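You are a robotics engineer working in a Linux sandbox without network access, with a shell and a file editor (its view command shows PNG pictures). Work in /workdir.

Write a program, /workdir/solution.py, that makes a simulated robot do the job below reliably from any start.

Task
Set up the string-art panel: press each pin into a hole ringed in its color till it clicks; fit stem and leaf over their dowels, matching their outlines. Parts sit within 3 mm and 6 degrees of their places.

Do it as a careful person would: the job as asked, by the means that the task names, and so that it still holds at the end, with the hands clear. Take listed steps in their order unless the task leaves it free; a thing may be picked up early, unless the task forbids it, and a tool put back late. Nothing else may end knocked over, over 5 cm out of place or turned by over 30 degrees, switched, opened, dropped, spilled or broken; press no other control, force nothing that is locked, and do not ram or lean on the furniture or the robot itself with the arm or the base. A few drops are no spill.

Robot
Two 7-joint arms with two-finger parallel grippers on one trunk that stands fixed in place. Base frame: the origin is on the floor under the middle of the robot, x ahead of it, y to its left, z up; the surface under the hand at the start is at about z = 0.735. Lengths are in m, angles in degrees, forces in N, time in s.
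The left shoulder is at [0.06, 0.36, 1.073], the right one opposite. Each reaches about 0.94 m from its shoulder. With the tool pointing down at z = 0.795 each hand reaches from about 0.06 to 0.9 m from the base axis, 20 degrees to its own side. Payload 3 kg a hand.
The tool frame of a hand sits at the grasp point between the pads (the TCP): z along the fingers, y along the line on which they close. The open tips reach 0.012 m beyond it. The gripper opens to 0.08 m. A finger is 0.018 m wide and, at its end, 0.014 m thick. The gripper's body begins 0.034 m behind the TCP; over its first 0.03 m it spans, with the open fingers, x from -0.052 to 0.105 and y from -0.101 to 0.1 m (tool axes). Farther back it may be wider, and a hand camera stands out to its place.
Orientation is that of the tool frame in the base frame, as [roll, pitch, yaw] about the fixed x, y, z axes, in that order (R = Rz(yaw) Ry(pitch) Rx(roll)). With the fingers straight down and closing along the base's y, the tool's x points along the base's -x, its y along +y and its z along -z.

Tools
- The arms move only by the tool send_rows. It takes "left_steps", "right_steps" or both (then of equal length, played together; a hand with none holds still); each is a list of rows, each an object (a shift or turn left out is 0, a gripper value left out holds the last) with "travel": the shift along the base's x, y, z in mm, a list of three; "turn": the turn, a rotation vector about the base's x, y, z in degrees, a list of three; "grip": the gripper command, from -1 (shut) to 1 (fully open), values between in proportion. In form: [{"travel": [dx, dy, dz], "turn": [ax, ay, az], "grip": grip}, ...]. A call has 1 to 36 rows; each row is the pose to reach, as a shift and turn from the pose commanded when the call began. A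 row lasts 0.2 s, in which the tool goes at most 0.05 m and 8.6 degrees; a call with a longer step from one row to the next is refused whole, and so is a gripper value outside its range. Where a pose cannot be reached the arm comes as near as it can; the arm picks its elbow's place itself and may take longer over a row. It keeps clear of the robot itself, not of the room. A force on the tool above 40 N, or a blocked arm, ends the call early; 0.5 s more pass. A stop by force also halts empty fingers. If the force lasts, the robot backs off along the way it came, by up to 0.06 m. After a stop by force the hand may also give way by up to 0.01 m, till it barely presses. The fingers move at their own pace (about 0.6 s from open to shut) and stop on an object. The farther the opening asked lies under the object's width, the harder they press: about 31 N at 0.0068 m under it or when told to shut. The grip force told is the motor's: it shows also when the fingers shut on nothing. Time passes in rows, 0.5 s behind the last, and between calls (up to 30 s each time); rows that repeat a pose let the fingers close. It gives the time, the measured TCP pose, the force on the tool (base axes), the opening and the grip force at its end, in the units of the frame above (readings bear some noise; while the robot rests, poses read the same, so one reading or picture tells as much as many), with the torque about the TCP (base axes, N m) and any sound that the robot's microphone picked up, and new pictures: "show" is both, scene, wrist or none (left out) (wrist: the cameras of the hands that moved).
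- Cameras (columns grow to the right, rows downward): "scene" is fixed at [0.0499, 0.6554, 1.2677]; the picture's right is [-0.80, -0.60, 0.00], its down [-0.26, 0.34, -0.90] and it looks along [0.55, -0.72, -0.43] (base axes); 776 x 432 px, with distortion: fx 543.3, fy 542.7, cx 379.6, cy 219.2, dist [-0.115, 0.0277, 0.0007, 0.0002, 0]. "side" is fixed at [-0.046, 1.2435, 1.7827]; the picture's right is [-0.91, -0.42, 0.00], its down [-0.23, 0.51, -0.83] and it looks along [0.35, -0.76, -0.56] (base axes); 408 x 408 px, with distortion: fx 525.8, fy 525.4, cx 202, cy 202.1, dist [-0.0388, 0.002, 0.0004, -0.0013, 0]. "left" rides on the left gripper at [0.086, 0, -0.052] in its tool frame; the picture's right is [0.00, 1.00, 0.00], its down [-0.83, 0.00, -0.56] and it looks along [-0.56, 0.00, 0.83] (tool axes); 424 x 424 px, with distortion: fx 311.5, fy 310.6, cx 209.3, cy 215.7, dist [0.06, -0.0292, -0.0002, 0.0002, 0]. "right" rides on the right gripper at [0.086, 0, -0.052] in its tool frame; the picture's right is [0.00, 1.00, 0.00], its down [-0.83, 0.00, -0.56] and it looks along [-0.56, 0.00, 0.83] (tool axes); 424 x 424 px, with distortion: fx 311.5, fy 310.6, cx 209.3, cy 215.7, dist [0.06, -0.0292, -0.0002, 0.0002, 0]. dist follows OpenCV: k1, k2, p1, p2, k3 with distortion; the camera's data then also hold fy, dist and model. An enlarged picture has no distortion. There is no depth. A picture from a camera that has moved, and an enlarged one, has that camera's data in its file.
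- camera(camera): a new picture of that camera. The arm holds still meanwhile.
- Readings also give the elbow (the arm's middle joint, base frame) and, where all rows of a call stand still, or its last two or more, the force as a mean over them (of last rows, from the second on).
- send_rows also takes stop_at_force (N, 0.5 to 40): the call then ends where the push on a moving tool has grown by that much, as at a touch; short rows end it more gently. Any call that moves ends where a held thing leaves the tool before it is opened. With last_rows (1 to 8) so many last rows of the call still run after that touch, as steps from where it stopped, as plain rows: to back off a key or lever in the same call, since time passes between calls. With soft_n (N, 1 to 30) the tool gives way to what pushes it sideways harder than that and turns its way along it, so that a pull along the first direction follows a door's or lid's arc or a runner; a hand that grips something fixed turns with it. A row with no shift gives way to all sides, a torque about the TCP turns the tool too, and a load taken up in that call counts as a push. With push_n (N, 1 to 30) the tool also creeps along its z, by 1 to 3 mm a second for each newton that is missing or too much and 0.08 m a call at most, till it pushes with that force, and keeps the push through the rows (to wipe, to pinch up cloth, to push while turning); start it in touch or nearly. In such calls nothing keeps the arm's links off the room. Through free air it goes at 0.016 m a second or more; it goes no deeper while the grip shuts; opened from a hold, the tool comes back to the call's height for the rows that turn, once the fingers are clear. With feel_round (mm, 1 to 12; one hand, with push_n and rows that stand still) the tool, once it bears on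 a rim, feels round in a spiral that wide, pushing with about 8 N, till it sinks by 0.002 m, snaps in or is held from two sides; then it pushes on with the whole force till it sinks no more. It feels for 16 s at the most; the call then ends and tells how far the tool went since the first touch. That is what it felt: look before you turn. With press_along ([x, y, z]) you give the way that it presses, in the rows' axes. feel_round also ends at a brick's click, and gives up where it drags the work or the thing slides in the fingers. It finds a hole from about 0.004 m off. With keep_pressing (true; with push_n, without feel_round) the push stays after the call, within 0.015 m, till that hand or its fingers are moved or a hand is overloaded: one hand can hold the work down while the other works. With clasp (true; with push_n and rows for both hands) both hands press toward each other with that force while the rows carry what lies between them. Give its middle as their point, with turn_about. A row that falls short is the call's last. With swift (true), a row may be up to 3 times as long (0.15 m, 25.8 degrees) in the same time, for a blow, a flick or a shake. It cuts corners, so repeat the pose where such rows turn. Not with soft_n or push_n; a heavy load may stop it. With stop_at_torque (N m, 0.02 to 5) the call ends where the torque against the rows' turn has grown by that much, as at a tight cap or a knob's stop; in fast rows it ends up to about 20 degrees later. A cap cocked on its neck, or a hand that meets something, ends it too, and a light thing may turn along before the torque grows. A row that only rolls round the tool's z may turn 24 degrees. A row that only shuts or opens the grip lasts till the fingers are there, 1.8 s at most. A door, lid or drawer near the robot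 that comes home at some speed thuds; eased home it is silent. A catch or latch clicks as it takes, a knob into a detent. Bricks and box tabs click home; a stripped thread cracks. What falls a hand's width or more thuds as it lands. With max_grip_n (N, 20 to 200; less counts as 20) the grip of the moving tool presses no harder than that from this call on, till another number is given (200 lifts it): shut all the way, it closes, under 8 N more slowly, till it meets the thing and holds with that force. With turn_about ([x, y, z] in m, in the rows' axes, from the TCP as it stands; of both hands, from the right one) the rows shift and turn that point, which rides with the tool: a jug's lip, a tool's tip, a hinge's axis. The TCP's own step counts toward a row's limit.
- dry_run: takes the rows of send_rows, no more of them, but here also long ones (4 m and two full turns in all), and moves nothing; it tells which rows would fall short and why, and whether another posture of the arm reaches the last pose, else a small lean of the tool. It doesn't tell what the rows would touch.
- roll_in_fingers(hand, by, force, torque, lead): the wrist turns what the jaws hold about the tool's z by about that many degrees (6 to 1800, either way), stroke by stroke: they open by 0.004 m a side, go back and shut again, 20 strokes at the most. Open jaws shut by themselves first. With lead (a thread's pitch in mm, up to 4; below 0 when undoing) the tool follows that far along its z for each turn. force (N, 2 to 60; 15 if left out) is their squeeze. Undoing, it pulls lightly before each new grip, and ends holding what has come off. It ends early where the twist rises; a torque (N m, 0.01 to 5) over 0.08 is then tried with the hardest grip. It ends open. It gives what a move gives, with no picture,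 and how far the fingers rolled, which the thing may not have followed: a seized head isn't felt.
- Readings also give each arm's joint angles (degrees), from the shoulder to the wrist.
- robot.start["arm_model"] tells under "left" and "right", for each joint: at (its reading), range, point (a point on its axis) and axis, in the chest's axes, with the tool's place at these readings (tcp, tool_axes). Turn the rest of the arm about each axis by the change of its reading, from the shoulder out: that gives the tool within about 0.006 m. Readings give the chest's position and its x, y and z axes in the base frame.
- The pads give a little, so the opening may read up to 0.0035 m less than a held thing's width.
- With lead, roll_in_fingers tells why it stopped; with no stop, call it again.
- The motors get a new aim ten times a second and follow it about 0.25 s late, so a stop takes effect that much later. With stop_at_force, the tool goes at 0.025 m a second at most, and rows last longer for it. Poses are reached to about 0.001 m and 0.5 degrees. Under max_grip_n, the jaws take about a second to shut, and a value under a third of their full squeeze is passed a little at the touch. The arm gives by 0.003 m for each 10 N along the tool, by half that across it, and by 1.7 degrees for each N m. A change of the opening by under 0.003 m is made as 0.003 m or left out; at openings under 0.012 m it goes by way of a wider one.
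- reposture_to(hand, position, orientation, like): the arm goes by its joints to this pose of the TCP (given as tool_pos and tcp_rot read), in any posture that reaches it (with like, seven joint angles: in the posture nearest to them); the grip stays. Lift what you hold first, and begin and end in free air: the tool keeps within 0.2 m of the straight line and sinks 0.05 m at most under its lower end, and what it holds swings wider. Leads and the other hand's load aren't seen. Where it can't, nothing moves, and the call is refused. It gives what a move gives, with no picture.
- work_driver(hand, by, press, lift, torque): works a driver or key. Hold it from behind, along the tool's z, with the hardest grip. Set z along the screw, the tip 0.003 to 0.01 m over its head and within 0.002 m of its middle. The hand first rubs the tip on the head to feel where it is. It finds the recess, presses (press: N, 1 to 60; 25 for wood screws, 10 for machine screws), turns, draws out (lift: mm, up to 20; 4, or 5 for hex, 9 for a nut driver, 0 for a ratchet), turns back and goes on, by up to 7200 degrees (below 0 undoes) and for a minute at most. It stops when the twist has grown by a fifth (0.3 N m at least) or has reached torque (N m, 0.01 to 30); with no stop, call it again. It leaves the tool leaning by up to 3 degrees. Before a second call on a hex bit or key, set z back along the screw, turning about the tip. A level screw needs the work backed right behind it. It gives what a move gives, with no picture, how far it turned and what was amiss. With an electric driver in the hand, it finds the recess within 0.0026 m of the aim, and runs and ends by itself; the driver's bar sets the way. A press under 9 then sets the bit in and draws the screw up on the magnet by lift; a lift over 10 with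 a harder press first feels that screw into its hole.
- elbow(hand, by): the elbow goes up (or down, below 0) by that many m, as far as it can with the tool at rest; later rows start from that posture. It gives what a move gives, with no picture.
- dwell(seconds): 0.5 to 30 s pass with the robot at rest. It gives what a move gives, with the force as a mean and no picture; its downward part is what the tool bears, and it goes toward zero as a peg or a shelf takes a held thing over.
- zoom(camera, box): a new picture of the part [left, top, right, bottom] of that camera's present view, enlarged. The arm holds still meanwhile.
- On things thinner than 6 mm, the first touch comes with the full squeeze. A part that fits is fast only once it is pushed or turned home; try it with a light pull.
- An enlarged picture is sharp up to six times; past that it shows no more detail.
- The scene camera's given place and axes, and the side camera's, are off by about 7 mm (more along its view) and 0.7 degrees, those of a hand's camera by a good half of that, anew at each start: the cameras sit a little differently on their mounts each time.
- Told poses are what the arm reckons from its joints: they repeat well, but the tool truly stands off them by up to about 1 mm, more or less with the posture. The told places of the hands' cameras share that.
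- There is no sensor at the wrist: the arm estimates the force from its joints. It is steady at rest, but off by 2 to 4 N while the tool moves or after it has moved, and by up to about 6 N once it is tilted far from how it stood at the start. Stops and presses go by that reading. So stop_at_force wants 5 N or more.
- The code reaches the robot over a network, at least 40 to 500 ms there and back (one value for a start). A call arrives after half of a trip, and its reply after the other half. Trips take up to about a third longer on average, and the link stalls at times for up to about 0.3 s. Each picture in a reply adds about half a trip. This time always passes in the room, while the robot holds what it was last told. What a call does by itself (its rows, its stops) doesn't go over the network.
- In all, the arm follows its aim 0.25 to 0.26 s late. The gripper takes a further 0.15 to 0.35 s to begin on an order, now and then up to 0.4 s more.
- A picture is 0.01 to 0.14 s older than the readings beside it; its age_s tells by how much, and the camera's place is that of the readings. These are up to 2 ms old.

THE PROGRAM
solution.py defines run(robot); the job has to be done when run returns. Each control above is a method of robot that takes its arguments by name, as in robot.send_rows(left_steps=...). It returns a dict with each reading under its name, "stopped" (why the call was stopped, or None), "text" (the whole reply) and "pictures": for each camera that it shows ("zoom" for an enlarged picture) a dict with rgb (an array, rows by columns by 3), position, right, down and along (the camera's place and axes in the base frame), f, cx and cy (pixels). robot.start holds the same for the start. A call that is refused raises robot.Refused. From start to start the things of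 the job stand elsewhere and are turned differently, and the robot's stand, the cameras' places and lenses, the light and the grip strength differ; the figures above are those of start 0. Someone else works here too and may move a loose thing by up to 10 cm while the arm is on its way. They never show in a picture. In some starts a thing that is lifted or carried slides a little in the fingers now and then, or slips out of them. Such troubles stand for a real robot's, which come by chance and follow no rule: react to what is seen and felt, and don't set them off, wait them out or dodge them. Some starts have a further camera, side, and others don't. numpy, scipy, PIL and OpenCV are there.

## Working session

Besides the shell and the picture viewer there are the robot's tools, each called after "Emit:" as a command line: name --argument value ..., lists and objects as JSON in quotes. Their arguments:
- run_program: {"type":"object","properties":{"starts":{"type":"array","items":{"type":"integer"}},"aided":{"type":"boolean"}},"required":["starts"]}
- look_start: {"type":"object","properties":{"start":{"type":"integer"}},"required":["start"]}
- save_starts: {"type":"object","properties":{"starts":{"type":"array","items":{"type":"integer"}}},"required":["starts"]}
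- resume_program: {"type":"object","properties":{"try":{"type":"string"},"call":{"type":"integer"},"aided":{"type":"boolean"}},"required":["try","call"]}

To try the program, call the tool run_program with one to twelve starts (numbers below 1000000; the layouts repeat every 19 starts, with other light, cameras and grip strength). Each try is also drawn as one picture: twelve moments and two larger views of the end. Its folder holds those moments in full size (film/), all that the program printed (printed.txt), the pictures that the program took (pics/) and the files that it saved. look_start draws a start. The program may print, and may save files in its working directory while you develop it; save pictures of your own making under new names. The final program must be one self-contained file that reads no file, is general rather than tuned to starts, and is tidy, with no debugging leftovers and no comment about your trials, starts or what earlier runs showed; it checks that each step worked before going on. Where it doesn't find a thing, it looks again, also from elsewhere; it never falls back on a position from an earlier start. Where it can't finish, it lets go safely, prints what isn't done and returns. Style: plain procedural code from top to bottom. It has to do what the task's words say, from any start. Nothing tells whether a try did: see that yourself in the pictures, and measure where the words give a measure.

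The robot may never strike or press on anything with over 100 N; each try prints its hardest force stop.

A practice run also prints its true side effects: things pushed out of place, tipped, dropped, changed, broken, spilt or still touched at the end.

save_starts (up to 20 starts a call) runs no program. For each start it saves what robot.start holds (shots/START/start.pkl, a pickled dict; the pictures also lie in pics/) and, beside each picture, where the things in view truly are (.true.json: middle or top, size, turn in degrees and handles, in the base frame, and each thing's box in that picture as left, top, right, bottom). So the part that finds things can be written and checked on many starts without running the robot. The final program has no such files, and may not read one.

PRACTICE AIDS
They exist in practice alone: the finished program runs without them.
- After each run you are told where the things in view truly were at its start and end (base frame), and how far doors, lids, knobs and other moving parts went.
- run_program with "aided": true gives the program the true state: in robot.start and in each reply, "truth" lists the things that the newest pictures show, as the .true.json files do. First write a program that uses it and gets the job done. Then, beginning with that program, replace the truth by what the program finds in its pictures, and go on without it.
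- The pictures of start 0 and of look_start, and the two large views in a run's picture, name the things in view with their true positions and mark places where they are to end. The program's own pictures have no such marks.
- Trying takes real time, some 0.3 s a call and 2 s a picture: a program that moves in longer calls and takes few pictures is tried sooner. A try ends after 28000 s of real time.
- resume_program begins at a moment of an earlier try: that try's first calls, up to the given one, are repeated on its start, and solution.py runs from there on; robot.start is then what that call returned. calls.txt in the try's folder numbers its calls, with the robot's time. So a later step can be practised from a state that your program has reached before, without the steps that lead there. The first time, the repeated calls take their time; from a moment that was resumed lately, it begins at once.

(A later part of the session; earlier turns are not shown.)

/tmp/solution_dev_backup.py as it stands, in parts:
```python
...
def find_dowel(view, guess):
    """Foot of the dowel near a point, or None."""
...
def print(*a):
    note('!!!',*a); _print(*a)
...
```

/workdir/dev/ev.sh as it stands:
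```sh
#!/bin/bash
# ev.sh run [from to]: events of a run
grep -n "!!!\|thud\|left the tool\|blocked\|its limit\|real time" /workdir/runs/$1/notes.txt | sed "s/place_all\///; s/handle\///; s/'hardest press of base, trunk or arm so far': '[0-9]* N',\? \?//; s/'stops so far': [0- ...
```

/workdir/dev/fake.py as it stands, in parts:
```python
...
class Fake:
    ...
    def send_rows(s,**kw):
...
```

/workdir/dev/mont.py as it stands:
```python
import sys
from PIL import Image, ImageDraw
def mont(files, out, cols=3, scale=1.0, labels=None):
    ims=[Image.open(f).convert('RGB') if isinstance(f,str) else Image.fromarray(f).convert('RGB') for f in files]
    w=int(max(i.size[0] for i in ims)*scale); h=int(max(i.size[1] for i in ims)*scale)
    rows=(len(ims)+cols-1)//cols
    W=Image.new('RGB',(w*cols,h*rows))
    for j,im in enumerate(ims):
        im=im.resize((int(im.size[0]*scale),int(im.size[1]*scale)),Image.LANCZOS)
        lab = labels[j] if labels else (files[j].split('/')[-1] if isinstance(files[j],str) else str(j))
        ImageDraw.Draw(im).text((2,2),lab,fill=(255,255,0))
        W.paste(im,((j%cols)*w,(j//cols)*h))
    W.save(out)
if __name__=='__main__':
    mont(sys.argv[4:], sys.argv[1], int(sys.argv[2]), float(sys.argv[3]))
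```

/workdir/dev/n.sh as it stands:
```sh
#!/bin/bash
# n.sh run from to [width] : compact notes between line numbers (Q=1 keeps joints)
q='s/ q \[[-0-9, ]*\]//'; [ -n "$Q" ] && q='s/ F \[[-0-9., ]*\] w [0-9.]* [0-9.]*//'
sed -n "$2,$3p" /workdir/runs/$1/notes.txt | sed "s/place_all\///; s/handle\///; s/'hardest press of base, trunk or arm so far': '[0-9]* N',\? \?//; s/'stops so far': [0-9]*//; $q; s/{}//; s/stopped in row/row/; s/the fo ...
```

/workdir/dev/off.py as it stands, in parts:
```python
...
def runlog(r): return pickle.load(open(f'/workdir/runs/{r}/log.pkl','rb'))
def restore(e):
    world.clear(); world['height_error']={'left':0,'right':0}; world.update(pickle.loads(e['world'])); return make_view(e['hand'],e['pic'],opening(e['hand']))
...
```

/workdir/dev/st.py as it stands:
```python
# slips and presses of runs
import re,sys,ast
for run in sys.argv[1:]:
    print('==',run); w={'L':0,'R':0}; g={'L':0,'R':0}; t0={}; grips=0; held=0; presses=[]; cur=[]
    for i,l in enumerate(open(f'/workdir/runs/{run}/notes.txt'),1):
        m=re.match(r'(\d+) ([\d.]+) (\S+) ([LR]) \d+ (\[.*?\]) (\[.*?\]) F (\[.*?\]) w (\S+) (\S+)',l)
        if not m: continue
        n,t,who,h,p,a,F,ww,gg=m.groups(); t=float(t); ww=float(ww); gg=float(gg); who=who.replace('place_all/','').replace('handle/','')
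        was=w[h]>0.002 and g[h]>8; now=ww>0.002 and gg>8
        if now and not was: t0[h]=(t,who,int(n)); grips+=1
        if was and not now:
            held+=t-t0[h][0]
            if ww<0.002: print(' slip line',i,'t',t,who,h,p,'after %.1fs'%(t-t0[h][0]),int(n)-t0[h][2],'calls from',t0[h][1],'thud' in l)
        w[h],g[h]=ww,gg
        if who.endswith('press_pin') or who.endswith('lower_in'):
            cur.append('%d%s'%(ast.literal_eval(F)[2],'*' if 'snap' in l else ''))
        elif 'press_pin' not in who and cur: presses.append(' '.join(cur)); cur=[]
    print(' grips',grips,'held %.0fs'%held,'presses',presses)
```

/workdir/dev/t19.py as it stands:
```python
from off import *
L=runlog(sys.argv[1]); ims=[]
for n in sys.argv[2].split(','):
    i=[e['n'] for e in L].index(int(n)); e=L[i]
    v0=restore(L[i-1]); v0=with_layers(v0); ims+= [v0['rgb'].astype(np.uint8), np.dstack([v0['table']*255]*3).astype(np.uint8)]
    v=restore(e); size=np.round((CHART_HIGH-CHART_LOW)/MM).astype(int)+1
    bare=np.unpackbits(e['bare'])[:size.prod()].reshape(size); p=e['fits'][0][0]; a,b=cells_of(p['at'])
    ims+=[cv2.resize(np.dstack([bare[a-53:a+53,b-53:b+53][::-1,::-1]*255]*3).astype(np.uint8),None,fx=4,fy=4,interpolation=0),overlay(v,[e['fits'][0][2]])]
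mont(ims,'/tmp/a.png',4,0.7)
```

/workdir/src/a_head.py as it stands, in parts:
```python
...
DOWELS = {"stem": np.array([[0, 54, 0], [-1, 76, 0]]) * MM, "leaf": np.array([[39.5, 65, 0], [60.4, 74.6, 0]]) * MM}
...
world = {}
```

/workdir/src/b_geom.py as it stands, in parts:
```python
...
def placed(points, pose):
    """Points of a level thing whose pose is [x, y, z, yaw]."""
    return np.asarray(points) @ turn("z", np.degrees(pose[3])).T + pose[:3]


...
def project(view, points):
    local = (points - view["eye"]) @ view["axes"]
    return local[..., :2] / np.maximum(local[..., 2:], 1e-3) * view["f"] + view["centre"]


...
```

Emit:
run_program --starts '[19,20,26,29]' --aided true

```text
start 19: the program ran to its end; ended at 1224 s after 683 calls; force stops 1, the hardest at 40 N; side effects: none; picture: runs/014_start19/film.png
truly, at the start (base frame, m): string-art panel middle [0.568, -0.09, 0.749], turned -90.0 degrees; stem cutout middle [0.516, -0.284, 0.741], turned 75.0 degrees; leaf cutout middle [0.705, -0.32, 0.741], turned 12.0 degrees; string pin middle [0.375, 0.014, 0.741], turned 87.0 degrees; string pin middle [0.44, 0.006, 0.741], turned -77.0 degrees; string pin middle [0.417, 0.141, 0.741], turned -123.0 degrees; string pin middle [0.705, 0.035, 0.741], turned 90.0 degrees; string pin middle [0.698, -0.228, 0.741], turned 127.0 degrees; string pin middle [0.398, 0.061, 0.741], turned 176.0 degrees; string pin middle [0.47, 0.148, 0.741], turned -163.0 degrees; string pin middle [0.418, -0.082, 0.741], turned -122.0 degrees; string pin middle [0.736, 0.02, 0.741], turned 137.0 degrees; string pin middle [0.397, -0.206, 0.741], turned 163.0 degrees; floss pack middle [0.553, 0.202, 0.743], turned 7.0 degrees; pin holder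 middle [0.548, 0.09, 0.745], turned -90.0 degrees; nail tin middle [0.458, 0.2, 0.743], turned -6.0 degrees
truly, at the end (base frame, m): string-art panel middle [0.569, -0.09, 0.749], turned -90.0 degrees; stem cutout middle [0.636, -0.09, 0.759], turned -90.0 degrees; leaf cutout middle [0.638, -0.14, 0.759], turned -65.0 degrees; string pin middle [0.541, -0.166, 0.758], turned 62.0 degrees; string pin middle [0.488, -0.066, 0.758], turned 38.0 degrees; string pin middle [0.594, -0.113, 0.758], turned -141.0 degrees; string pin middle [0.541, -0.014, 0.758], turned 27.0 degrees; string pin middle [0.488, -0.113, 0.758], turned -141.0 degrees; string pin middle [0.574, -0.151, 0.758], turned -142.0 degrees; string pin middle [0.508, -0.028, 0.758], turned 62.0 degrees; string pin middle [0.594, -0.066, 0.758], turned -141.0 degrees; string pin middle [0.574, -0.028, 0.758], turned 61.0 degrees; string pin middle [0.508, -0.151, 0.758], turned 61.0 degrees; kit box left side middle [0.455, 0.443, 0.736], turned to -0.0 degrees (shut 90.0, open 0.0); kit box left front ear middle [0.455, 0.341, 0.736], turned to -0.0 degrees (shut 90.0, open 0.0); kit box middle [0.558, 0.443, 0.736], turned 0.0 degrees
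truly, parts that move: kit box left side turns from 90 (shut) to 0 (open) degrees: -0 at the start, -0 to -0 on the way, -0 at the end; kit box left front ear turns from 90 (shut) to 0 (open) degrees: -0 at the start, -0 to -0 on the way, -0 at the end; kit box inner wall turns from 90 (shut) to 0 (open) degrees: -0 at the start, -0 to -0 on the way, -0 at the end
Setback: the leaf won't go over its dowels
Setback: the leaf won't go over its dowels
Setback: the leaf won't go over its dowels
Setback: the leaf won't go over its dowels
The panel is set up.

start 20: the program ran to its end; ended at 1509 s after 752 calls; force stops 3, the hardest at 52 N; side effects: none; picture: runs/014_start20/film.png
truly, at the start (base frame, m): string-art panel middle [0.509, -0.081, 0.749], turned -93.0 degrees; stem cutout middle [0.346, -0.195, 0.741], turned 136.0 degrees; leaf cutout middle [0.542, -0.272, 0.741], turned -55.0 degrees; string pin middle [0.348, 0.107, 0.741], turned -165.0 degrees; string pin middle [0.363, 0.011, 0.741], turned -166.0 degrees; string pin middle [0.636, 0.088, 0.741], turned 143.0 degrees; string pin middle [0.335, 0.212, 0.741], turned -83.0 degrees; string pin middle [0.673, 0.184, 0.741], turned 32.0 degrees; string pin middle [0.637, -0.262, 0.741], turned 7.0 degrees; string pin middle [0.458, 0.114, 0.759], turned -111.0 degrees; string pin middle [0.375, 0.156, 0.741], turned 179.0 degrees; string pin middle [0.313, 0.045, 0.741], turned 146.0 degrees; string pin middle [0.647, -0.061, 0.741], turned -43.0 degrees; floss pack middle [0.503, 0.202, 0.743], turned 7.0 degrees; pumpkin plaque middle [0.604, 0.201, 0.743], turned -10.0 degrees; kit box inner wall middle [0.508, 0.281, 0.736], turned to -0.0 degrees (shut 90.0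, open 0.0)
truly, at the end (base frame, m): string-art panel middle [0.509, -0.077, 0.749], turned -92.0 degrees; stem cutout middle [0.576, -0.078, 0.759], turned -91.0 degrees; leaf cutout middle [0.578, -0.129, 0.759], turned 113.0 degrees; string pin middle [0.534, -0.101, 0.758], turned 61.0 degrees; string pin middle [0.446, -0.136, 0.757], turned -141.0 degrees; string pin middle [0.479, -0.152, 0.758], turned 62.0 degrees; string pin middle [0.535, -0.054, 0.758], turned -141.0 degrees; string pin middle [0.516, -0.016, 0.757], turned 41.0 degrees; string pin middle [0.429, -0.051, 0.759], turned 79.0 degrees; string pin middle [0.451, -0.013, 0.758], turned 153.0 degrees; string pin middle [0.512, -0.139, 0.758], turned 62.0 degrees; string pin middle [0.427, -0.098, 0.758], turned 62.0 degrees; string pin middle [0.484, 0.0, 0.757], turned -119.0 degrees; kit box middle [0.508, 0.443, 0.736], turned 0.0 degrees; kit box left side middle [0.405, 0.443, 0.736], turned to -0.0 degrees (shut 90.0, open 0.0); kit box front wall middle [0.508, 0.34, 0.736], turned to -0.0 degrees (shut 90.0, open 0.0)
truly, parts that move: kit box inner wall turns from 90 (shut) to 0 (open) degrees: -0 at the start, -0 to -0 on the way, -0 at the end; kit box left side turns from 90 (shut) to 0 (open) degrees: -0 at the start, -0 to -0 on the way, -0 at the end; kit box front wall turns from 90 (shut) to 0 (open) degrees: -0 at the start, -0 to -0 on the way, -0 at the end; kit box right front ear turns from 90 (shut) to 0 (open) degrees: -0 at the start, -0 to -0 on the way, -0 at the end; kit box left front ear turns from 90 (shut) to 0 (open) degrees: -0 at the start, -0 to -0 on the way, -0 at the end
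Setback: the orange part has slipped out of the fingers
Setback: the white part has slipped out of the fingers
Setback: the white part has slipped out of the fingers
Setback: the leaf won't go over its dowels
Setback: the leaf won't go over its dowels
Setback: the leaf won't go over its dowels
The panel is set up.

start 26: the program ran to its end; ended at 1240 s after 652 calls; force stops 2, the hardest at 86 N; side effects: none; picture: runs/014_start26/film.png
truly, at the start (base frame, m): string-art panel middle [0.468, -0.09, 0.749], turned -90.0 degrees; stem cutout middle [0.501, -0.314, 0.741], turned 5.0 degrees; leaf cutout middle [0.376, -0.303, 0.741], turned 53.0 degrees; string pin middle [0.315, -0.145, 0.741], turned -151.0 degrees; string pin middle [0.287, 0.034, 0.741], turned -174.0 degrees; string pin middle [0.61, -0.188, 0.741], turned -110.0 degrees; string pin middle [0.601, 0.043, 0.741], turned 43.0 degrees; string pin middle [0.463, 0.15, 0.741], turned 61.0 degrees; string pin middle [0.611, -0.037, 0.741], turned 121.0 degrees; string pin middle [0.593, 0.075, 0.741], turned 91.0 degrees; string pin middle [0.473, -0.249, 0.741], turned -92.0 degrees; string pin middle [0.292, 0.146, 0.741], turned 139.0 degrees; string pin middle [0.319, -0.037, 0.741], turned -141.0 degrees; pumpkin plaque middle [0.554, 0.201, 0.743], turned -10.0 degrees; pin holder middle [0.448, 0.09, 0.745], turned -90.0 degrees; floss pack middle [0.453, 0.202, 0.743], turned 7.0 degrees
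truly, at the end (base frame, m): string-art panel middle [0.474, -0.088, 0.749], turned -88.0 degrees; stem cutout middle [0.541, -0.085, 0.759], turned -88.0 degrees; leaf cutout middle [0.546, -0.136, 0.759], turned -63.0 degrees; string pin middle [0.448, -0.165, 0.757], turned -142.0 degrees; string pin middle [0.498, -0.064, 0.757], turned -99.0 degrees; string pin middle [0.5, -0.111, 0.758], turned -116.0 degrees; string pin middle [0.392, -0.068, 0.758], turned 38.0 degrees; string pin middle [0.476, -0.027, 0.758], turned 60.0 degrees; string pin middle [0.443, -0.013, 0.758], turned 61.0 degrees; string pin middle [0.41, -0.029, 0.757], turned 36.0 degrees; string pin middle [0.415, -0.152, 0.758], turned -138.0 degrees; string pin middle [0.393, -0.115, 0.758], turned -139.0 degrees; string pin middle [0.481, -0.15, 0.758], turned -142.0 degrees; kit box middle [0.458, 0.443, 0.736], turned 0.0 degrees; kit box front wall middle [0.458, 0.34, 0.736], turned to -0.0 degrees (shut 90.0, open 0.0); kit box wall top middle [0.458, 0.31, 0.736], turned to -0.0 degrees (shut 90.0, open 0.0)
truly, parts that move: kit box front wall turns from 90 (shut) to 0 (open) degrees: -0 at the start, -0 to -0 on the way, -0 at the end; kit box wall top turns from 90 (shut) to 0 (open) degrees: -0 at the start, -0 to -0 on the way, -0 at the end; kit box right front ear turns from 90 (shut) to 0 (open) degrees: -0 at the start, -0 to -0 on the way, -0 at the end
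Setback: the white part doesn't show under the hand
Setback: the leaf won't go over its dowels
The panel is set up.

start 29: the program ran to its end; ended at 1339 s after 825 calls; force stops 0; side effects: art pin7 on the floor; picture: runs/014_start29/film.png
truly, at the start (base frame, m): string-art panel middle [0.668, -0.14, 0.749], turned -90.0 degrees; stem cutout middle [0.73, -0.313, 0.741], turned -31.0 degrees; leaf cutout middle [0.644, -0.319, 0.741], turned 129.0 degrees; string pin middle [0.513, -0.162, 0.741], turned 154.0 degrees; string pin middle [0.573, -0.298, 0.741], turned -85.0 degrees; string pin middle [0.5, -0.066, 0.741], turned -131.0 degrees; string pin middle [0.485, 0.077, 0.741], turned -173.0 degrees; string pin middle [0.817, 0.044, 0.741], turned -140.0 degrees; string pin middle [0.529, 0.021, 0.741], turned -142.0 degrees; string pin middle [0.531, -0.213, 0.741], turned -56.0 degrees; string pin middle [0.675, -0.014, 0.741], turned -124.0 degrees; string pin middle [0.81, -0.16, 0.741], turned -123.0 degrees; string pin middle [0.803, -0.248, 0.741], turned -67.0 degrees; floss pack middle [0.653, 0.152, 0.743], turned 7.0 degrees; nail tin middle [0.558, 0.15, 0.743], turned -6.0 degrees; kit box inner wall middle [0.658, 0.231, 0.736], turned to -0.0 degrees (shut 90.0, open 0.0)
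truly, at the end (base frame, m): string-art panel middle [0.667, -0.141, 0.749], turned -90.0 degrees; stem cutout middle [0.734, -0.14, 0.759], turned -90.0 degrees; leaf cutout middle [0.738, -0.192, 0.759], turned -65.0 degrees; string pin middle [0.639, -0.217, 0.758], turned 58.0 degrees; string pin middle [0.672, -0.203, 0.758], turned -122.0 degrees; string pin middle [0.693, -0.165, 0.757], turned -138.0 degrees; string pin middle [0.693, -0.118, 0.757], turned 62.0 degrees; string pin middle [0.673, -0.08, 0.758], turned -121.0 degrees; string pin middle [0.606, -0.202, 0.758], turned -142.0 degrees; string pin middle [0.586, -0.164, 0.758], turned 39.0 degrees; string pin middle [0.235, -0.056, 0.006], turned -82.0 degrees; string pin middle [0.607, -0.079, 0.758], turned -164.0 degrees; string pin middle [0.586, -0.117, 0.758], turned 39.0 degrees; kit box left side middle [0.555, 0.393, 0.736], turned to -0.0 degrees (shut 90.0, open 0.0); kit box left back ear middle [0.555, 0.496, 0.736], turned to 0.0 degrees (shut 90.0, open 0.0); kit box left front ear middle [0.555, 0.291, 0.736], turned to -0.0 degrees (shut 90.0, open 0.0)
truly, parts that move: kit box inner wall turns from 90 (shut) to 0 (open) degrees: -0 at the start, -0 to -0 on the way, -0 at the end; kit box left side turns from 90 (shut) to 0 (open) degrees: -0 at the start, -0 to -0 on the way, -0 at the end; kit box left back ear turns from 90 (shut) to 0 (open) degrees: 0 at the start, 0 to 0 on the way, 0 at the end; kit box left front ear turns from 90 (shut) to 0 (open) degrees: -0 at the start, -0 to -0 on the way, -0 at the end; kit box wall top turns from 90 (shut) to 0 (open) degrees: -0 at the start, -0 to -0 on the way, -0 at the end
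Setback: the orange part has slipped out of the fingers
Setback: the fingers met something beside the white part
Setback: the fingers met something beside the white part
Setback: the fingers met something beside the white part
Setback: the fingers met something beside the white part
Setback: the fingers met something beside the white part
Setback: the fingers met something beside the white part
Setback: the fingers met something beside the white part
Setback: the fingers met something beside the white part
Setback: the fingers met something beside the white part
Setback: the fingers met something beside the white part
Setback: the fingers met something beside the white part
Setback: the fingers met something beside the white part
Setback: the fingers met something beside the white part
Setback: the fingers met something beside the white part
Setback: the fingers met something beside the white part
Setback: the fingers met something beside the white part
Setback: the fingers met something beside the white part
Setback: the fingers met something beside the white part
Setback: the white part has slipped out of the fingers
Setback: no white part lies near [ 0.53 -0.02]
Not done: 1 of the pins are not pressed home
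```

```bash
cd /workdir && for r in 19 20 26; do dev/ev.sh 014_start$r | grep -v "!!!" | cut -c1-140; done; python3 dev/st.py 014_start29 | cut -c1-200 | head -4; n=$(grep -n "limit at 86" runs/014_start26/notes.txt | head -1 | cut -d: -f1); dev/n.sh 014_start26 $((n-7)) $((n+1)) 130
```

```text
319:286 531.8 attempt_step/insert_pin/press R 2 [0.5934, -0.1128, 0.7675] [49.9, -0.6, 0.3] {'row 2 (right hand): the force on the tool pass
943:real time 892.2573139667511
100:95 193.6 attempt_step/press_pin/press R 2 [0.4473, -0.1404, 0.786] [50.1, -0.2, -0.0] {'row 2 (right hand): the force on the tool passed
159:148 297.9 attempt_step/press_pin/press R 2 [0.4796, -0.1554, 0.7861] [50.3, -0.2, 0.2] {'row 2 (right hand): the force on the tool passe
218:198 397.7 attempt_step/insert_pin/travel R 9 [0.5164, -0.0511, 0.8245] [52.1, -0.0, -0.2] {'row 7 (right hand): the held thing left the 
439:395 817.6 attempt_step/pick/rise R 7 [0.4734, -0.2281, 0.8103] [85.0, 0.0, -0.1] {'row 5 (right hand): the held thing left the tool
502:449 915.8 attempt_step/press_pin/press R 2 [0.4819, -0.0021, 0.7861] [50.0, -0.3, -0.3] {'row 2 (right hand): the force on the tool pass
516:461 940.2 attempt_step/put_down/travel R 7 [0.5618, -0.2489, 0.8251] [-30.2, -0.1, -0.2] {'row 3 (right hand): the held thing left the t
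1023:real time 1158.745990037918
324:286 533.2 attempt_step/press_pin/press R 2 [0.4957, -0.0643, 0.7864] [50.2, -0.3, 0.1] {'row 2 (right hand): the force on the tool passe
589:494 948.0 attempt_step/press_pin/press R 2 [0.4083, -0.03, 0.7863] [50.3, -0.1, 0.1] {'row 2 (right hand): the force on the tool passed 
880:real time 914.3139946460724
== 014_start29
 slip line 942 t 1238.8 attempt_step/pick/rise R [0.5223, -0.0243, 0.8247] after 1.8s 1 calls from attempt_step/pick/set_opening False
 grips 34 held 570s presses ['1 1', '0', '0 0', '0', '1 0 8', '1', '0 0', '0', '0 0 6', '0 6', '0 1', '1', '1 1 0', '0 0', '0', '1 0', '0 0']
487 939.1 attempt_step/press_pin/press R 2 [0.4088 -0.0298 0.7909] [50.3 0.3 -0.0] F [-0.2 0.6 5.4] w 0.0 26.0 
488 940.4 attempt_step/press_pin/press R 2 [0.4088 -0.0296 0.7908] [50.3 0.2 0.1] F [0.1 -1.9 10.4] w 0.0 26.2 
489 941.6 attempt_step/press_pin/press R 2 [0.4088 -0.0296 0.7907] [50.3 0.1 -0.0] F [-0.9 0.0 14.7] w 0.0 27.0 
490 942.9 attempt_step/press_pin/press R 2 [0.4088 -0.0296 0.7907] [50.3 0.1 -0.0] F [-2.1 -1.5 19.7] w 0.0 26.1 
491 944.2 attempt_step/press_pin/press R 2 [0.4088 -0.0295 0.7906] [50.2 -0.1 0.1] F [-0.2 -2.3 24.0] w 0.0 26.2 
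492 945.5 attempt_step/press_pin/press R 2 [0.4089 -0.0295 0.7906] [50.3 -0.1 -0.0] F [-2.3 -1.7 26.5] w 0.0 27.0 
493 946.7 attempt_step/press_pin/press R 2 [0.4089 -0.0295 0.7905] [50.3 -0.2 0.1] F [-1.9 -1.3 30.7] w 0.0 26.5 
494 948.0 attempt_step/press_pin/press R 2 [0.4083 -0.03 0.7863] [50.3 -0.1 0.1] F [1.2 2.1 0.0] w 0.0056 3.2 {'row 2 (right hand)
495 949.3 attempt_step/press_pin/press R 2 [0.4085 -0.0302 0.7863] [50.3 -0.1 0.1] F [1.5 1.6 0.5] w 0.0 0.2 
```

```bash
cd /workdir && n=$(grep -n "leaf won't" runs/014_start26/notes.txt | head -1 | cut -d: -f1); dev/n.sh 014_start26 $((n-10)) $n 130; cd dev; python3 - <<'EOF'
from off import *
ims=[]
for r in (19,20,26):
    L=runlog(f'014_start{r}'); E=[e for e in L if e['who'].endswith('fit_cutout/look')]
    out=[]
    for e in E:
        v=restore(e); k=world['carried']['kind']; g=placed(DOWELS[k],world['panel']); d=[find_dowel(v,x) for x in g]
        out.append(k[0]+(' %.1f'%(np.linalg.norm(d[0]-d[1])*1000) if all(x is not None for x in d) else str([x is not None for x in d])))
    print(r,out[:8])
    v=restore(E[2]); im=v['rgb'].astype(np.uint8).copy()
    for u in project(v,placed(DOWELS['leaf'],world['panel'])): cv2.circle(im,tuple(u.astype(int).tolist()),3,(255,0,255),-1)
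    ims.append(im)
mont(ims,'/tmp/a.png',3,0.8)
EOF
```

```text
607 attempt_step/fit_cutout/over_the_panel/look zoom right [0 0 424 424]
608 1157.8 attempt_step/fit_cutout/travel R 10 [0.5409 -0.1265 0.8255] [116.9 12.8 -0.4] F [-0.1 1.9 0.6] w 0.0267 34.6 
609 1159.0 attempt_step/fit_cutout/travel R 2 [0.5409 -0.1265 0.8213] [116.8 12.8 -0.4] F [-0.2 2.3 1.6] w 0.0267 34.9 
610 attempt_step/fit_cutout/look zoom right [152 158 276 282]
611 1160.8 attempt_step/fit_cutout/over_the_panel/hover/travel/rise R 2 [0.5409 -0.1261 0.8251] [116.8 12.8 -0.4] F [-0.2 1.8 0.6]
612 1163.7 attempt_step/fit_cutout/over_the_panel/hover/travel R 10 [0.5022 -0.0376 0.961] [60.0 24.0 -0.1] F [1.0 0.1 -0.7] w 0.0
613 attempt_step/fit_cutout/over_the_panel/look zoom right [0 0 424 424]
614 1167.3 attempt_step/fit_cutout/travel R 10 [0.5399 -0.1252 0.8248] [116.9 12.3 -0.7] F [0.2 1.4 0.7] w 0.0267 35.1 
615 1168.5 attempt_step/fit_cutout/travel R 2 [0.5399 -0.1251 0.8206] [116.9 12.3 -0.7] F [0.0 1.4 1.2] w 0.0267 34.5 
616 attempt_step/fit_cutout/look zoom right [151 157 275 281]
!!! Setback: the leaf won't go over its dowelsTraceback (most recent call last):
  File "<stdin>", line 7, in <module>
TypeError: 'NoneType' object is not subscriptable
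```

View /tmp/a.png

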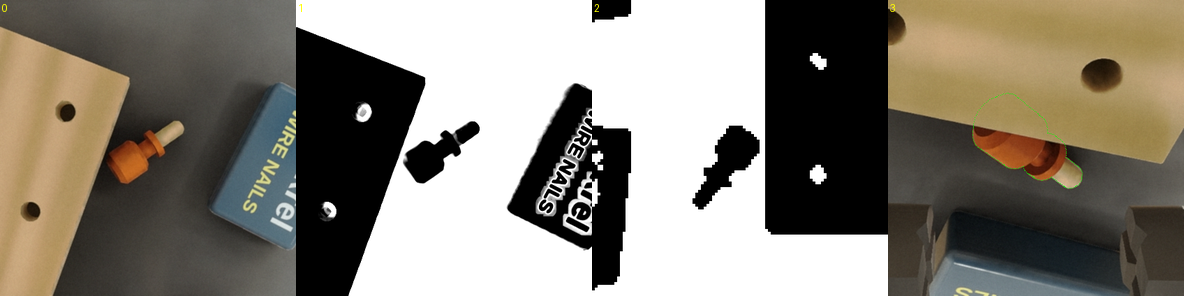

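```bash
cd /workdir/dev; sed -i 's/s\/place_all\\\/\/\/; /s\/place_all\\\/\/\/; s\/attempt_step\\\/\/\/; /' n.sh ev.sh; cat > pr.py <<'EOF'
# press traces: z(0.1mm above .77):Fz
import re,sys,ast
for run in sys.argv[1:]:
    print('==',run); cur=[]
    for l in open(f'/workdir/runs/{run}/notes.txt'):
        m=re.match(r'(\d+) ([\d.]+) (\S+) ([LR]) \d+ (\[.*?\]) (\[.*?\]) F (\[.*?\]) w (\S+) (\S+)',l)
        if not m: continue
        n,t,who,h,p,a,F,ww,gg=m.groups(); p,F=ast.literal_eval(p),ast.literal_eval(F)
        if re.search('(insert|press)_pin/(press|lower_in)$',who):
            if not cur: cur=[n,'tip' if 'press_pin' in who else 'grip']
            k=re.search(r'limit at (\d+)',l)
            cur.append('%.1f:%d%s%s%s'%((p[2]-.77)*1000,F[2],'*'*('snap' in l),'~'*('first touch' in l),'!'+k.group(1) if k else ''))
        elif cur: print(' '.join(cur[:2]+cur[3:-1])); cur=[]
EOF
python3 pr.py 014_start20 014_start26 | cut -c1-170; python3 - <<'EOF'
from off import *
ims=[]
for r in (19,20,26):
    L=runlog(f'014_start{r}'); E=[e for e in L if e['who'].endswith('fit_cutout/look') and pickle.loads(e['world'])['carried']]
    out=[]
    for e in E:
        v=restore(e); k=world['carried']['kind']; g=placed(DOWELS[k],world['panel']); d=[find_dowel(v,x) for x in g]
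        out.append(k[0]+(' %.1f'%(np.linalg.norm(d[0]-d[1])*1000) if all(x is not None for x in d) else str([int(x is not None) for x in d])))
    print(r,out[:6])
    v=restore(E[2]); im=v['rgb'].astype(np.uint8).copy()
    for u in project(v,placed(DOWELS['leaf'],world['panel'])): cv2.circle(im,tuple(u.astype(int).tolist()),3,(255,0,255),-1)
    ims.append(im)
mont(ims,'/tmp/a.png',3,0.8)
EOF
```

```text
== 014_start20
69 grip 7.2:0 6.9:1 6.9:6 6.4:9 5.8:13 5.0:15 3.9:16 2.0:17 1.0:19 0.7:24 0.7:29
90 tip 20.2:10 20.1:15 19.8:20 19.8:23 16.0:1*!47
122 grip 7.9:1 7.9:4 7.3:6 6.6:10 6.0:13 5.1:15 4.2:16 2.0:15 0.8:17 0.6:22 0.6:25
143 tip 19.9:11 19.7:15 19.6:18 19.6:23 16.1:1*!40
176 grip 13.3:1 5.9:1~ 5.8:5 5.7:9 5.0:13 4.3:15 3.3:17 1.5:18 -2.9:15*
224 grip 7.0:5 6.5:9 5.6:11 4.1:13 1.6:11*
258 grip 6.7:6 5.6:8 4.0:8 2.7:9 1.3:11*
292 grip 8.1:2 8.1:4 7.0:7 6.6:10 6.2:13 5.6:15 4.4:17 2.6:17 1.9:21 1.9:25
312 tip 21.1:8 21.0:12 20.6:15 20.6:19 15.9:15*
345 grip 11.7:1 5.5:12~ 5.5:10 5.4:15 5.3:19 5.1:21 4.9:26
363 tip 21.4:9 21.4:12 20.3:14 20.3:18 19.9:21 19.9:24 15.3:21*
424 grip 9.5:2 9.4:6 8.7:8 6.7:8 5.8:12 5.6:14 5.3:18 5.1:23 4.9:25
443 tip 20.8:8 20.7:13 20.6:17 20.3:20 20.0:22 16.1:1*!52
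502 grip 5.5:0 5.5:5 4.8:8 3.3:9 1.8:9*
553 grip 12.9:3 7.3:1~ 7.2:5 7.2:9 6.7:13 6.1:15 3.3:13 2.3:16*
== 014_start26
68 grip 8.3:0 8.2:1 7.9:5 7.0:9 6.5:12 6.0:15 4.7:17 3.1:18 1.4:19 1.4:22 1.3:27
89 tip 21.1:11 21.0:16 20.8:20 20.4:26 19.4:17 16.2:5*
123 grip 8.7:1 8.9:1 8.8:6 7.9:9 7.4:12 6.7:15 5.8:18 4.8:19 2.5:19 1.1:22 0.9:27
144 tip 20.4:9 20.3:13 20.2:19 20.2:24 16.2:15*
178 grip 7.1:1 7.1:4 6.9:9 6.5:12 5.3:16 4.8:18 3.2:19 0.2:17 -2.0:17*
215 grip 6.7:5 5.6:8 4.2:9 1.4:9*
257 grip 7.2:0 7.3:0 7.1:4 6.8:8 6.5:10 5.8:14 4.4:13 3.9:18 2.6:19 2.1:23 2.1:28
279 tip 21.2:9 21.1:14 21.1:17 21.0:22 21.0:26 21.0:26 16.4:1*!50
315 grip 12.7:1 5.6:1~ 5.6:6 4.8:9 2.8:9*
364 grip 11.4:0 3.6:9~ 3.6:13 3.5:17 1.4:18 -2.8:13*
415 grip 6.5:0 6.5:5 6.1:9 5.6:11 4.6:14 2.4:12 0.9:15*
466 grip 10.6:1 10.4:4 9.7:8 7.2:6 6.7:10 6.4:13 5.5:16 4.7:18 2.6:18 1.4:21 1.4:27
487 tip 20.8:10 20.7:14 20.7:19 20.6:24 20.6:26 20.5:30 16.3:0*!86
537 grip 6.3:1 6.2:6 5.8:9 5.2:11 2.7:10 0.9:11*
19 ['s 22.0', 'l 21.9', 'l 21.9', 'l 21.9', 'l 21.9', 'l 21.8']
20 ['s 21.8', 'l 21.9', 'l 21.9', 'l 21.9', 'l 21.8', 'l 21.9']
26 ['s 22.0', 'l[0, 1]', 'l[0, 1]', 'l[0, 1]', 'l[0, 1]', 'l[0, 1]']
```

View /tmp/a.png

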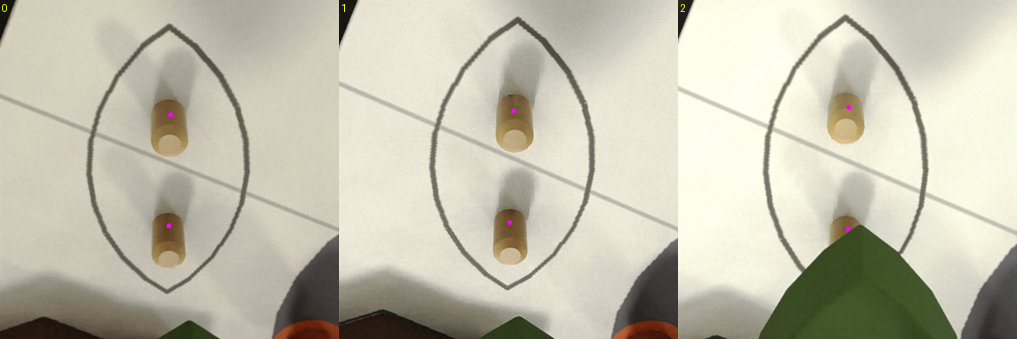

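```bash
cd /workdir && cat > solution.py <<'EOF'
import numpy as np
def run(robot):
    r=robot.start
    def do(name,rows,**kw):
        r=robot.send_rows(right_steps=rows+rows[-1:],**kw)
        print(name,r['right_tool_pos'],r['right_wrist_force'],r['right_torque'],r.get('heard'),(r['stopped'] or '')[40:90])
        return r.get('heard')
    d=[0,0,-1]
    circle=lambda k:[(k*np.cos(a),k*np.sin(a)) for a in np.radians(range(0,361,45))]+[(0,0)]
    for name,rows,kw in [('twist',[{'turn':[0,0,t],'travel':d} for t in (6,12,6,0,-6,-12,-6,0)],{}),
        ('down',[{'travel':d}],{}),
        ('rock1.5',[{'turn':[a,b,0],'travel':d} for a,b in circle(1.5)],{'turn_about':[0,0,-0.027]}),
        ('down',[{'travel':d}],{}),
        ('rock3',[{'turn':[a,b,0],'travel':d} for a,b in circle(3)],{'turn_about':[0,0,-0.027]}),
        ('down',[{'travel':d}],{}),
        ('shift',[{'travel':[a,b,-1]} for a,b in circle(1.5)],{}),
        ('down',[{'travel':d}],{})]:
        if do(name,rows,**kw): break
EOF
```

```text
(no output)
```

Emit:
resume_program --try "014_start26" --call 73 --aided true

```text
start 26: the program ran to its end; ended at 168 s after 8 calls; force stops 0; side effects: art pin0 is still touched; picture: runs/015_start26/film.png
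truly, at the start (base frame, m): string-art panel middle [0.468, -0.09, 0.749], turned -90.0 degrees; stem cutout middle [0.501, -0.314, 0.741], turned 5.0 degrees; leaf cutout middle [0.376, -0.303, 0.741], turned 53.0 degrees; string pin middle [0.315, -0.145, 0.741], turned -151.0 degrees; string pin middle [0.287, 0.034, 0.741], turned -174.0 degrees; string pin middle [0.61, -0.188, 0.741], turned -110.0 degrees; string pin middle [0.601, 0.043, 0.741], turned 43.0 degrees; string pin middle [0.463, 0.15, 0.741], turned 61.0 degrees; string pin middle [0.611, -0.037, 0.741], turned 121.0 degrees; string pin middle [0.593, 0.075, 0.741], turned 91.0 degrees; string pin middle [0.473, -0.249, 0.741], turned -92.0 degrees; string pin middle [0.292, 0.146, 0.741], turned 139.0 degrees; string pin middle [0.319, -0.037, 0.741], turned -141.0 degrees; pumpkin plaque middle [0.554, 0.201, 0.743], turned -10.0 degrees; pin holder middle [0.448, 0.09, 0.745], turned -90.0 degrees; floss pack middle [0.453, 0.202, 0.743], turned 7.0 degrees
truly, at the end (base frame, m): string-art panel middle [0.468, -0.09, 0.749], turned -90.0 degrees; stem cutout middle [0.501, -0.314, 0.741], turned 5.0 degrees; leaf cutout middle [0.376, -0.303, 0.741], turned 53.0 degrees; string pin middle [0.441, -0.165, 0.758], turned -143.0 degrees; string pin middle [0.287, 0.034, 0.741], turned -174.0 degrees; string pin middle [0.61, -0.188, 0.741], turned -110.0 degrees; string pin middle [0.601, 0.043, 0.741], turned 43.0 degrees; string pin middle [0.463, 0.15, 0.741], turned 61.0 degrees; string pin middle [0.611, -0.037, 0.741], turned 121.0 degrees; string pin middle [0.593, 0.075, 0.741], turned 91.0 degrees; string pin middle [0.473, -0.249, 0.741], turned -92.0 degrees; string pin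 middle [0.292, 0.146, 0.741], turned 139.0 degrees; string pin middle [0.319, -0.037, 0.741], turned -141.0 degrees; kit box front wall middle [0.458, 0.34, 0.736], turned to -0.0 degrees (shut 90.0, open 0.0); pin holder middle [0.448, 0.09, 0.745], turned -90.0 degrees; kit box wall top middle [0.458, 0.31, 0.736], turned to -0.0 degrees (shut 90.0, open 0.0)
truly, parts that move: kit box front wall turns from 90 (shut) to 0 (open) degrees: -0 at the start, -0 to -0 on the way, -0 at the end; kit box wall top turns from 90 (shut) to 0 (open) degrees: -0 at the start, -0 to -0 on the way, -0 at the end; kit box right front ear turns from 90 (shut) to 0 (open) degrees: -0 at the start, -0 to -0 on the way, -0 at the end
twist [0.4411, -0.165, 0.775] [1.5, -0.7, 9.8] [0.01, 0.11, -0.03] None 
down [0.4411, -0.165, 0.775] [0.8, -1.3, 13.2] [-0.03, 0.13, 0.0] None 
rock1.5 [0.4413, -0.1652, 0.774] [-0.5, 1.1, 14.4] [0.0, -0.07, 0.11] None 
down [0.4413, -0.1652, 0.774] [-1.5, 0.5, 17.4] [0.01, -0.03, 0.1] None 
rock3 [0.4408, -0.165, 0.7706] [1.5, 2.4, 9.6] [0.04, 0.12, 0.07] None 
down [0.4408, -0.165, 0.7705] [-0.3, 0.7, 12.0] [0.02, 0.2, 0.07] None 
shift [0.441, -0.1651, 0.7694] [0.2, 1.3, 12.0] [-0.01, 0.1, 0.09] None 
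down [0.4411, -0.1649, 0.7682] [0.0, 1.5, 12.1] [-0.06, 0.05, 0.09] snap
```

```bash
cd /workdir && dev/n.sh 014_start26 94 101 110 && cat > solution.py <<'EOF'
import numpy as np
def run(robot):
    r=robot.start
    def do(name,rows,**kw):
        r=robot.send_rows(right_steps=rows+rows[-1:],**kw)
        print(name,r['right_tool_pos'],r['right_wrist_force'],r.get('heard'),(r['stopped'] or '')[40:90])
        return r.get('heard')
    circle=lambda k:[(k*np.cos(a),k*np.sin(a)) for a in np.radians(range(0,361,30))]+[(0,0)]
    for name,rows,kw in [('wait',[{'travel':[0,0,0]}]*10,{}),
        ('shift1.5',[{'travel':[a,b,0]} for a,b in circle(1.5)],{}),
        ('shift3',[{'travel':[a,b,0]} for a,b in circle(3)],{}),
        ('twist',[{'turn':[0,0,t]} for t in (6,12,6,0,-6,-12,-6,0)],{}),
        ('down',[{'travel':[0,0,-2]}],{})]*4:
        if do(name,rows,**kw): break
EOF
```

```text
90 178.4 press_pin/press R 2 [0.4424 -0.1655 0.7911] [50.0 0.1 0.2] F [-2.1 -1.0 11.4] w 0.0 27.2 
91 179.6 press_pin/press R 2 [0.4424 -0.1655 0.791] [50.0 -0.1 0.3] F [-1.4 -1.5 16.3] w 0.0 27.6 
92 180.9 press_pin/press R 2 [0.4424 -0.1657 0.7908] [50.0 -0.2 0.3] F [-1.2 -0.8 20.9] w 0.0 27.3 
93 182.1 press_pin/press R 2 [0.4424 -0.1657 0.7904] [49.9 -0.2 0.3] F [-1.0 -2.4 26.0] w 0.0 27.3 
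94 183.4 press_pin/press R 2 [0.4409 -0.1669 0.7894] [50.0 -0.1 0.3] F [-1.9 -0.8 17.8] w 0.0 27.4 
95 185.2 press_pin/press R 2 [0.4405 -0.1674 0.7862] [49.9 0.0 0.2] F [0.1 0.5 5.3] w 0.0 0.0 {'heard': 'snap'
96 186.8 press_pin/press R 4 [0.4409 -0.1662 0.7935] [49.9 0.0 0.2] F [0.9 3.2 0.1] w 0.0 0.2 
97 188.3 press_pin/rise R 3 [0.441 -0.1656 0.8324] [50.0 -0.0 0.2] F [1.2 0.7 -0.4] w 0.0 0.1 
```

Emit:
resume_program --try "014_start26" --call 91 --aided true

```text
start 26: the program ran to its end; ended at 193 s after 4 calls; force stops 0; side effects: art pin0 is still touched; picture: runs/016_start26/film.png
truly, at the start (base frame, m): string-art panel middle [0.468, -0.09, 0.749], turned -90.0 degrees; stem cutout middle [0.501, -0.314, 0.741], turned 5.0 degrees; leaf cutout middle [0.376, -0.303, 0.741], turned 53.0 degrees; string pin middle [0.315, -0.145, 0.741], turned -151.0 degrees; string pin middle [0.287, 0.034, 0.741], turned -174.0 degrees; string pin middle [0.61, -0.188, 0.741], turned -110.0 degrees; string pin middle [0.601, 0.043, 0.741], turned 43.0 degrees; string pin middle [0.463, 0.15, 0.741], turned 61.0 degrees; string pin middle [0.611, -0.037, 0.741], turned 121.0 degrees; string pin middle [0.593, 0.075, 0.741], turned 91.0 degrees; string pin middle [0.473, -0.249, 0.741], turned -92.0 degrees; string pin middle [0.292, 0.146, 0.741], turned 139.0 degrees; string pin middle [0.319, -0.037, 0.741], turned -141.0 degrees; pumpkin plaque middle [0.554, 0.201, 0.743], turned -10.0 degrees; pin holder middle [0.448, 0.09, 0.745], turned -90.0 degrees; floss pack middle [0.453, 0.202, 0.743], turned 7.0 degrees
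truly, at the end (base frame, m): string-art panel middle [0.47, -0.089, 0.749], turned -90.0 degrees; stem cutout middle [0.501, -0.314, 0.741], turned 5.0 degrees; leaf cutout middle [0.376, -0.303, 0.741], turned 53.0 degrees; string pin middle [0.442, -0.165, 0.759], turned -143.0 degrees; string pin middle [0.287, 0.034, 0.741], turned -174.0 degrees; string pin middle [0.61, -0.188, 0.741], turned -110.0 degrees; string pin middle [0.601, 0.043, 0.741], turned 43.0 degrees; string pin middle [0.463, 0.15, 0.741], turned 61.0 degrees; string pin middle [0.611, -0.037, 0.741], turned 121.0 degrees; string pin middle [0.593, 0.075, 0.741], turned 91.0 degrees; string pin middle [0.473, -0.249, 0.741], turned -92.0 degrees; string pin middle [0.292, 0.146, 0.741], turned 139.0 degrees; string pin middle [0.319, -0.037, 0.741], turned -141.0 degrees; pin holder middle [0.448, 0.09, 0.745], turned -90.0 degrees; floss pack middle [0.453, 0.202, 0.743], turned 7.0 degrees; leaflet middle [0.737, 0.47, 0.868], turned -90.0 degrees
wait [0.4425, -0.1656, 0.791] [-1.2, -1.5, 16.2] None 
shift1.5 [0.4424, -0.166, 0.7905] [0.3, -1.2, 16.1] None 
shift3 [0.4425, -0.1663, 0.7895] [0.3, -0.7, 13.4] None 
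twist [0.4422, -0.166, 0.7876] [0.4, -1.4, 9.1] snap
```

```bash
cd /workdir && n=$(grep -n "met something" runs/014_start29/notes.txt | head -1 | cut -d: -f1); dev/n.sh 014_start29 $((n-7)) $((n-1)) 130; grep -B1 "met something" runs/014_start29/notes.txt | grep pick | awk '{print $1,$6,$7,$8,$9,$10,$17}' | head -7; dev/n.sh 014_start29 934 944 150; cd dev; a=$(grep -B3 "met something" ../runs/014_start29/notes.txt | grep zoom | head -1 | cut -d' ' -f1); b=$(sed -n 930,942p ../runs/014_start29/notes.txt | grep pick/look | cut -d' ' -f1); python3 t19.py 014_start29 $a,$b
```

```text
   fit white [684.9 -13.7 742.5] ax [-0.986 -0.07 -0.149] d [0.0 -1.1 -0.0] m 0.97 s 0.90
533 879.9 pick/grip R 2 [0.6658 0.0432 0.8985] [99.7 23.9 -0.1] F [0.3 1.0 0.6] w 0.037 0.1 
534 881.5 pick/travel R 5 [0.6752 -0.0102 0.8251] [93.6 -0.3 0.1] F [0.4 0.8 -0.4] w 0.037 0.1 
535 883.1 pick/travel R 5 [0.6749 -0.0097 0.7779] [93.6 -0.3 -0.0] F [-0.1 0.1 -0.1] w 0.037 0.0 
536 pick/look zoom right [111 167 293 349]
   fit white [684.9 -13.8 742.5] ax [-0.986 -0.068 -0.152] d [-0.0 -0.1 -0.0] m 0.85 s 0.90
537 884.7 pick R 3 [0.6747 -0.0105 0.7675] [94.1 -0.3 -0.0] F [-0.2 0.1 1.4] w 0.037 0.0 {"row 2 (right hand): force
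537 [0.6747, -0.0105, 0.7675] [94.1, -0.3, 0.037
545 [0.6755, -0.0105, 0.7678] [93.8, 0.3, 0.037
553 [0.6754, -0.0103, 0.7674] [94.4, -0.1, 0.037
561 [0.6757, -0.01, 0.7673] [93.5, 0.1, 0.0371
569 [0.676, -0.0181, 0.7674] [114.2, 0.0, 0.037
577 [0.6743, -0.0101, 0.7673] [93.8, -0.1, 0.0396
607 [0.6751, -0.0106, 0.7673] [93.6, -0.1, 0.0364
   fit white [569.1 9.4 742.5] ax [-0.459 0.875 -0.157] d [0.8 -0.5 0.0] m 0.14 s 0.43
755 1229.4 pick/grip R 2 [0.566 0.0158 0.8992] [40.2 23.8 -0.4] F [0.3 1.1 -1.2] w 0.0262 0.1 
756 1231.8 pick/travel R 9 [0.5217 -0.0234 0.8248] [4.0 -0.0 -0.5] F [1.2 0.2 0.4] w 0.0262 0.1 
757 1233.4 pick/travel R 5 [0.5212 -0.0229 0.7776] [4.0 0.1 -0.4] F [-0.7 -0.1 0.4] w 0.0262 0.2 
758 pick/look zoom right [107 157 293 343]
   fit white [521.4 -23.4 742.7] ax [-0.986 -0.064 -0.153] d [-0.4 -0.0 0.2] m 0.88 s 1.00
759 1235.6 pick R 2 [0.5221 -0.0233 0.7478] [3.5 0.0 0.1] F [1.0 0.2 0.1] w 0.0262 0.0 
760 1237.0 pick/grip R 2 [0.5221 -0.0234 0.7478] [3.5 0.0 0.1] F [1.1 0.2 0.1] w 0.0127 31.2 
761 1238.8 pick/rise R 7 [0.5223 -0.0243 0.8247] [3.5 0.0 0.1] F [-0.3 -0.1 -0.2] w 0.0 23.3 {'row 7 (right hand): the held thing left the tool
!!! Setback: the white part has slipped out of the fingers
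762 1241.3 inspect/hover/travel R 9 [0.5761 0.0121 0.899] [40.1 23.7 -0.2] F [-0.8 1.7 0.5] w 0.0 23.5 {'heard': 'thud'}
```

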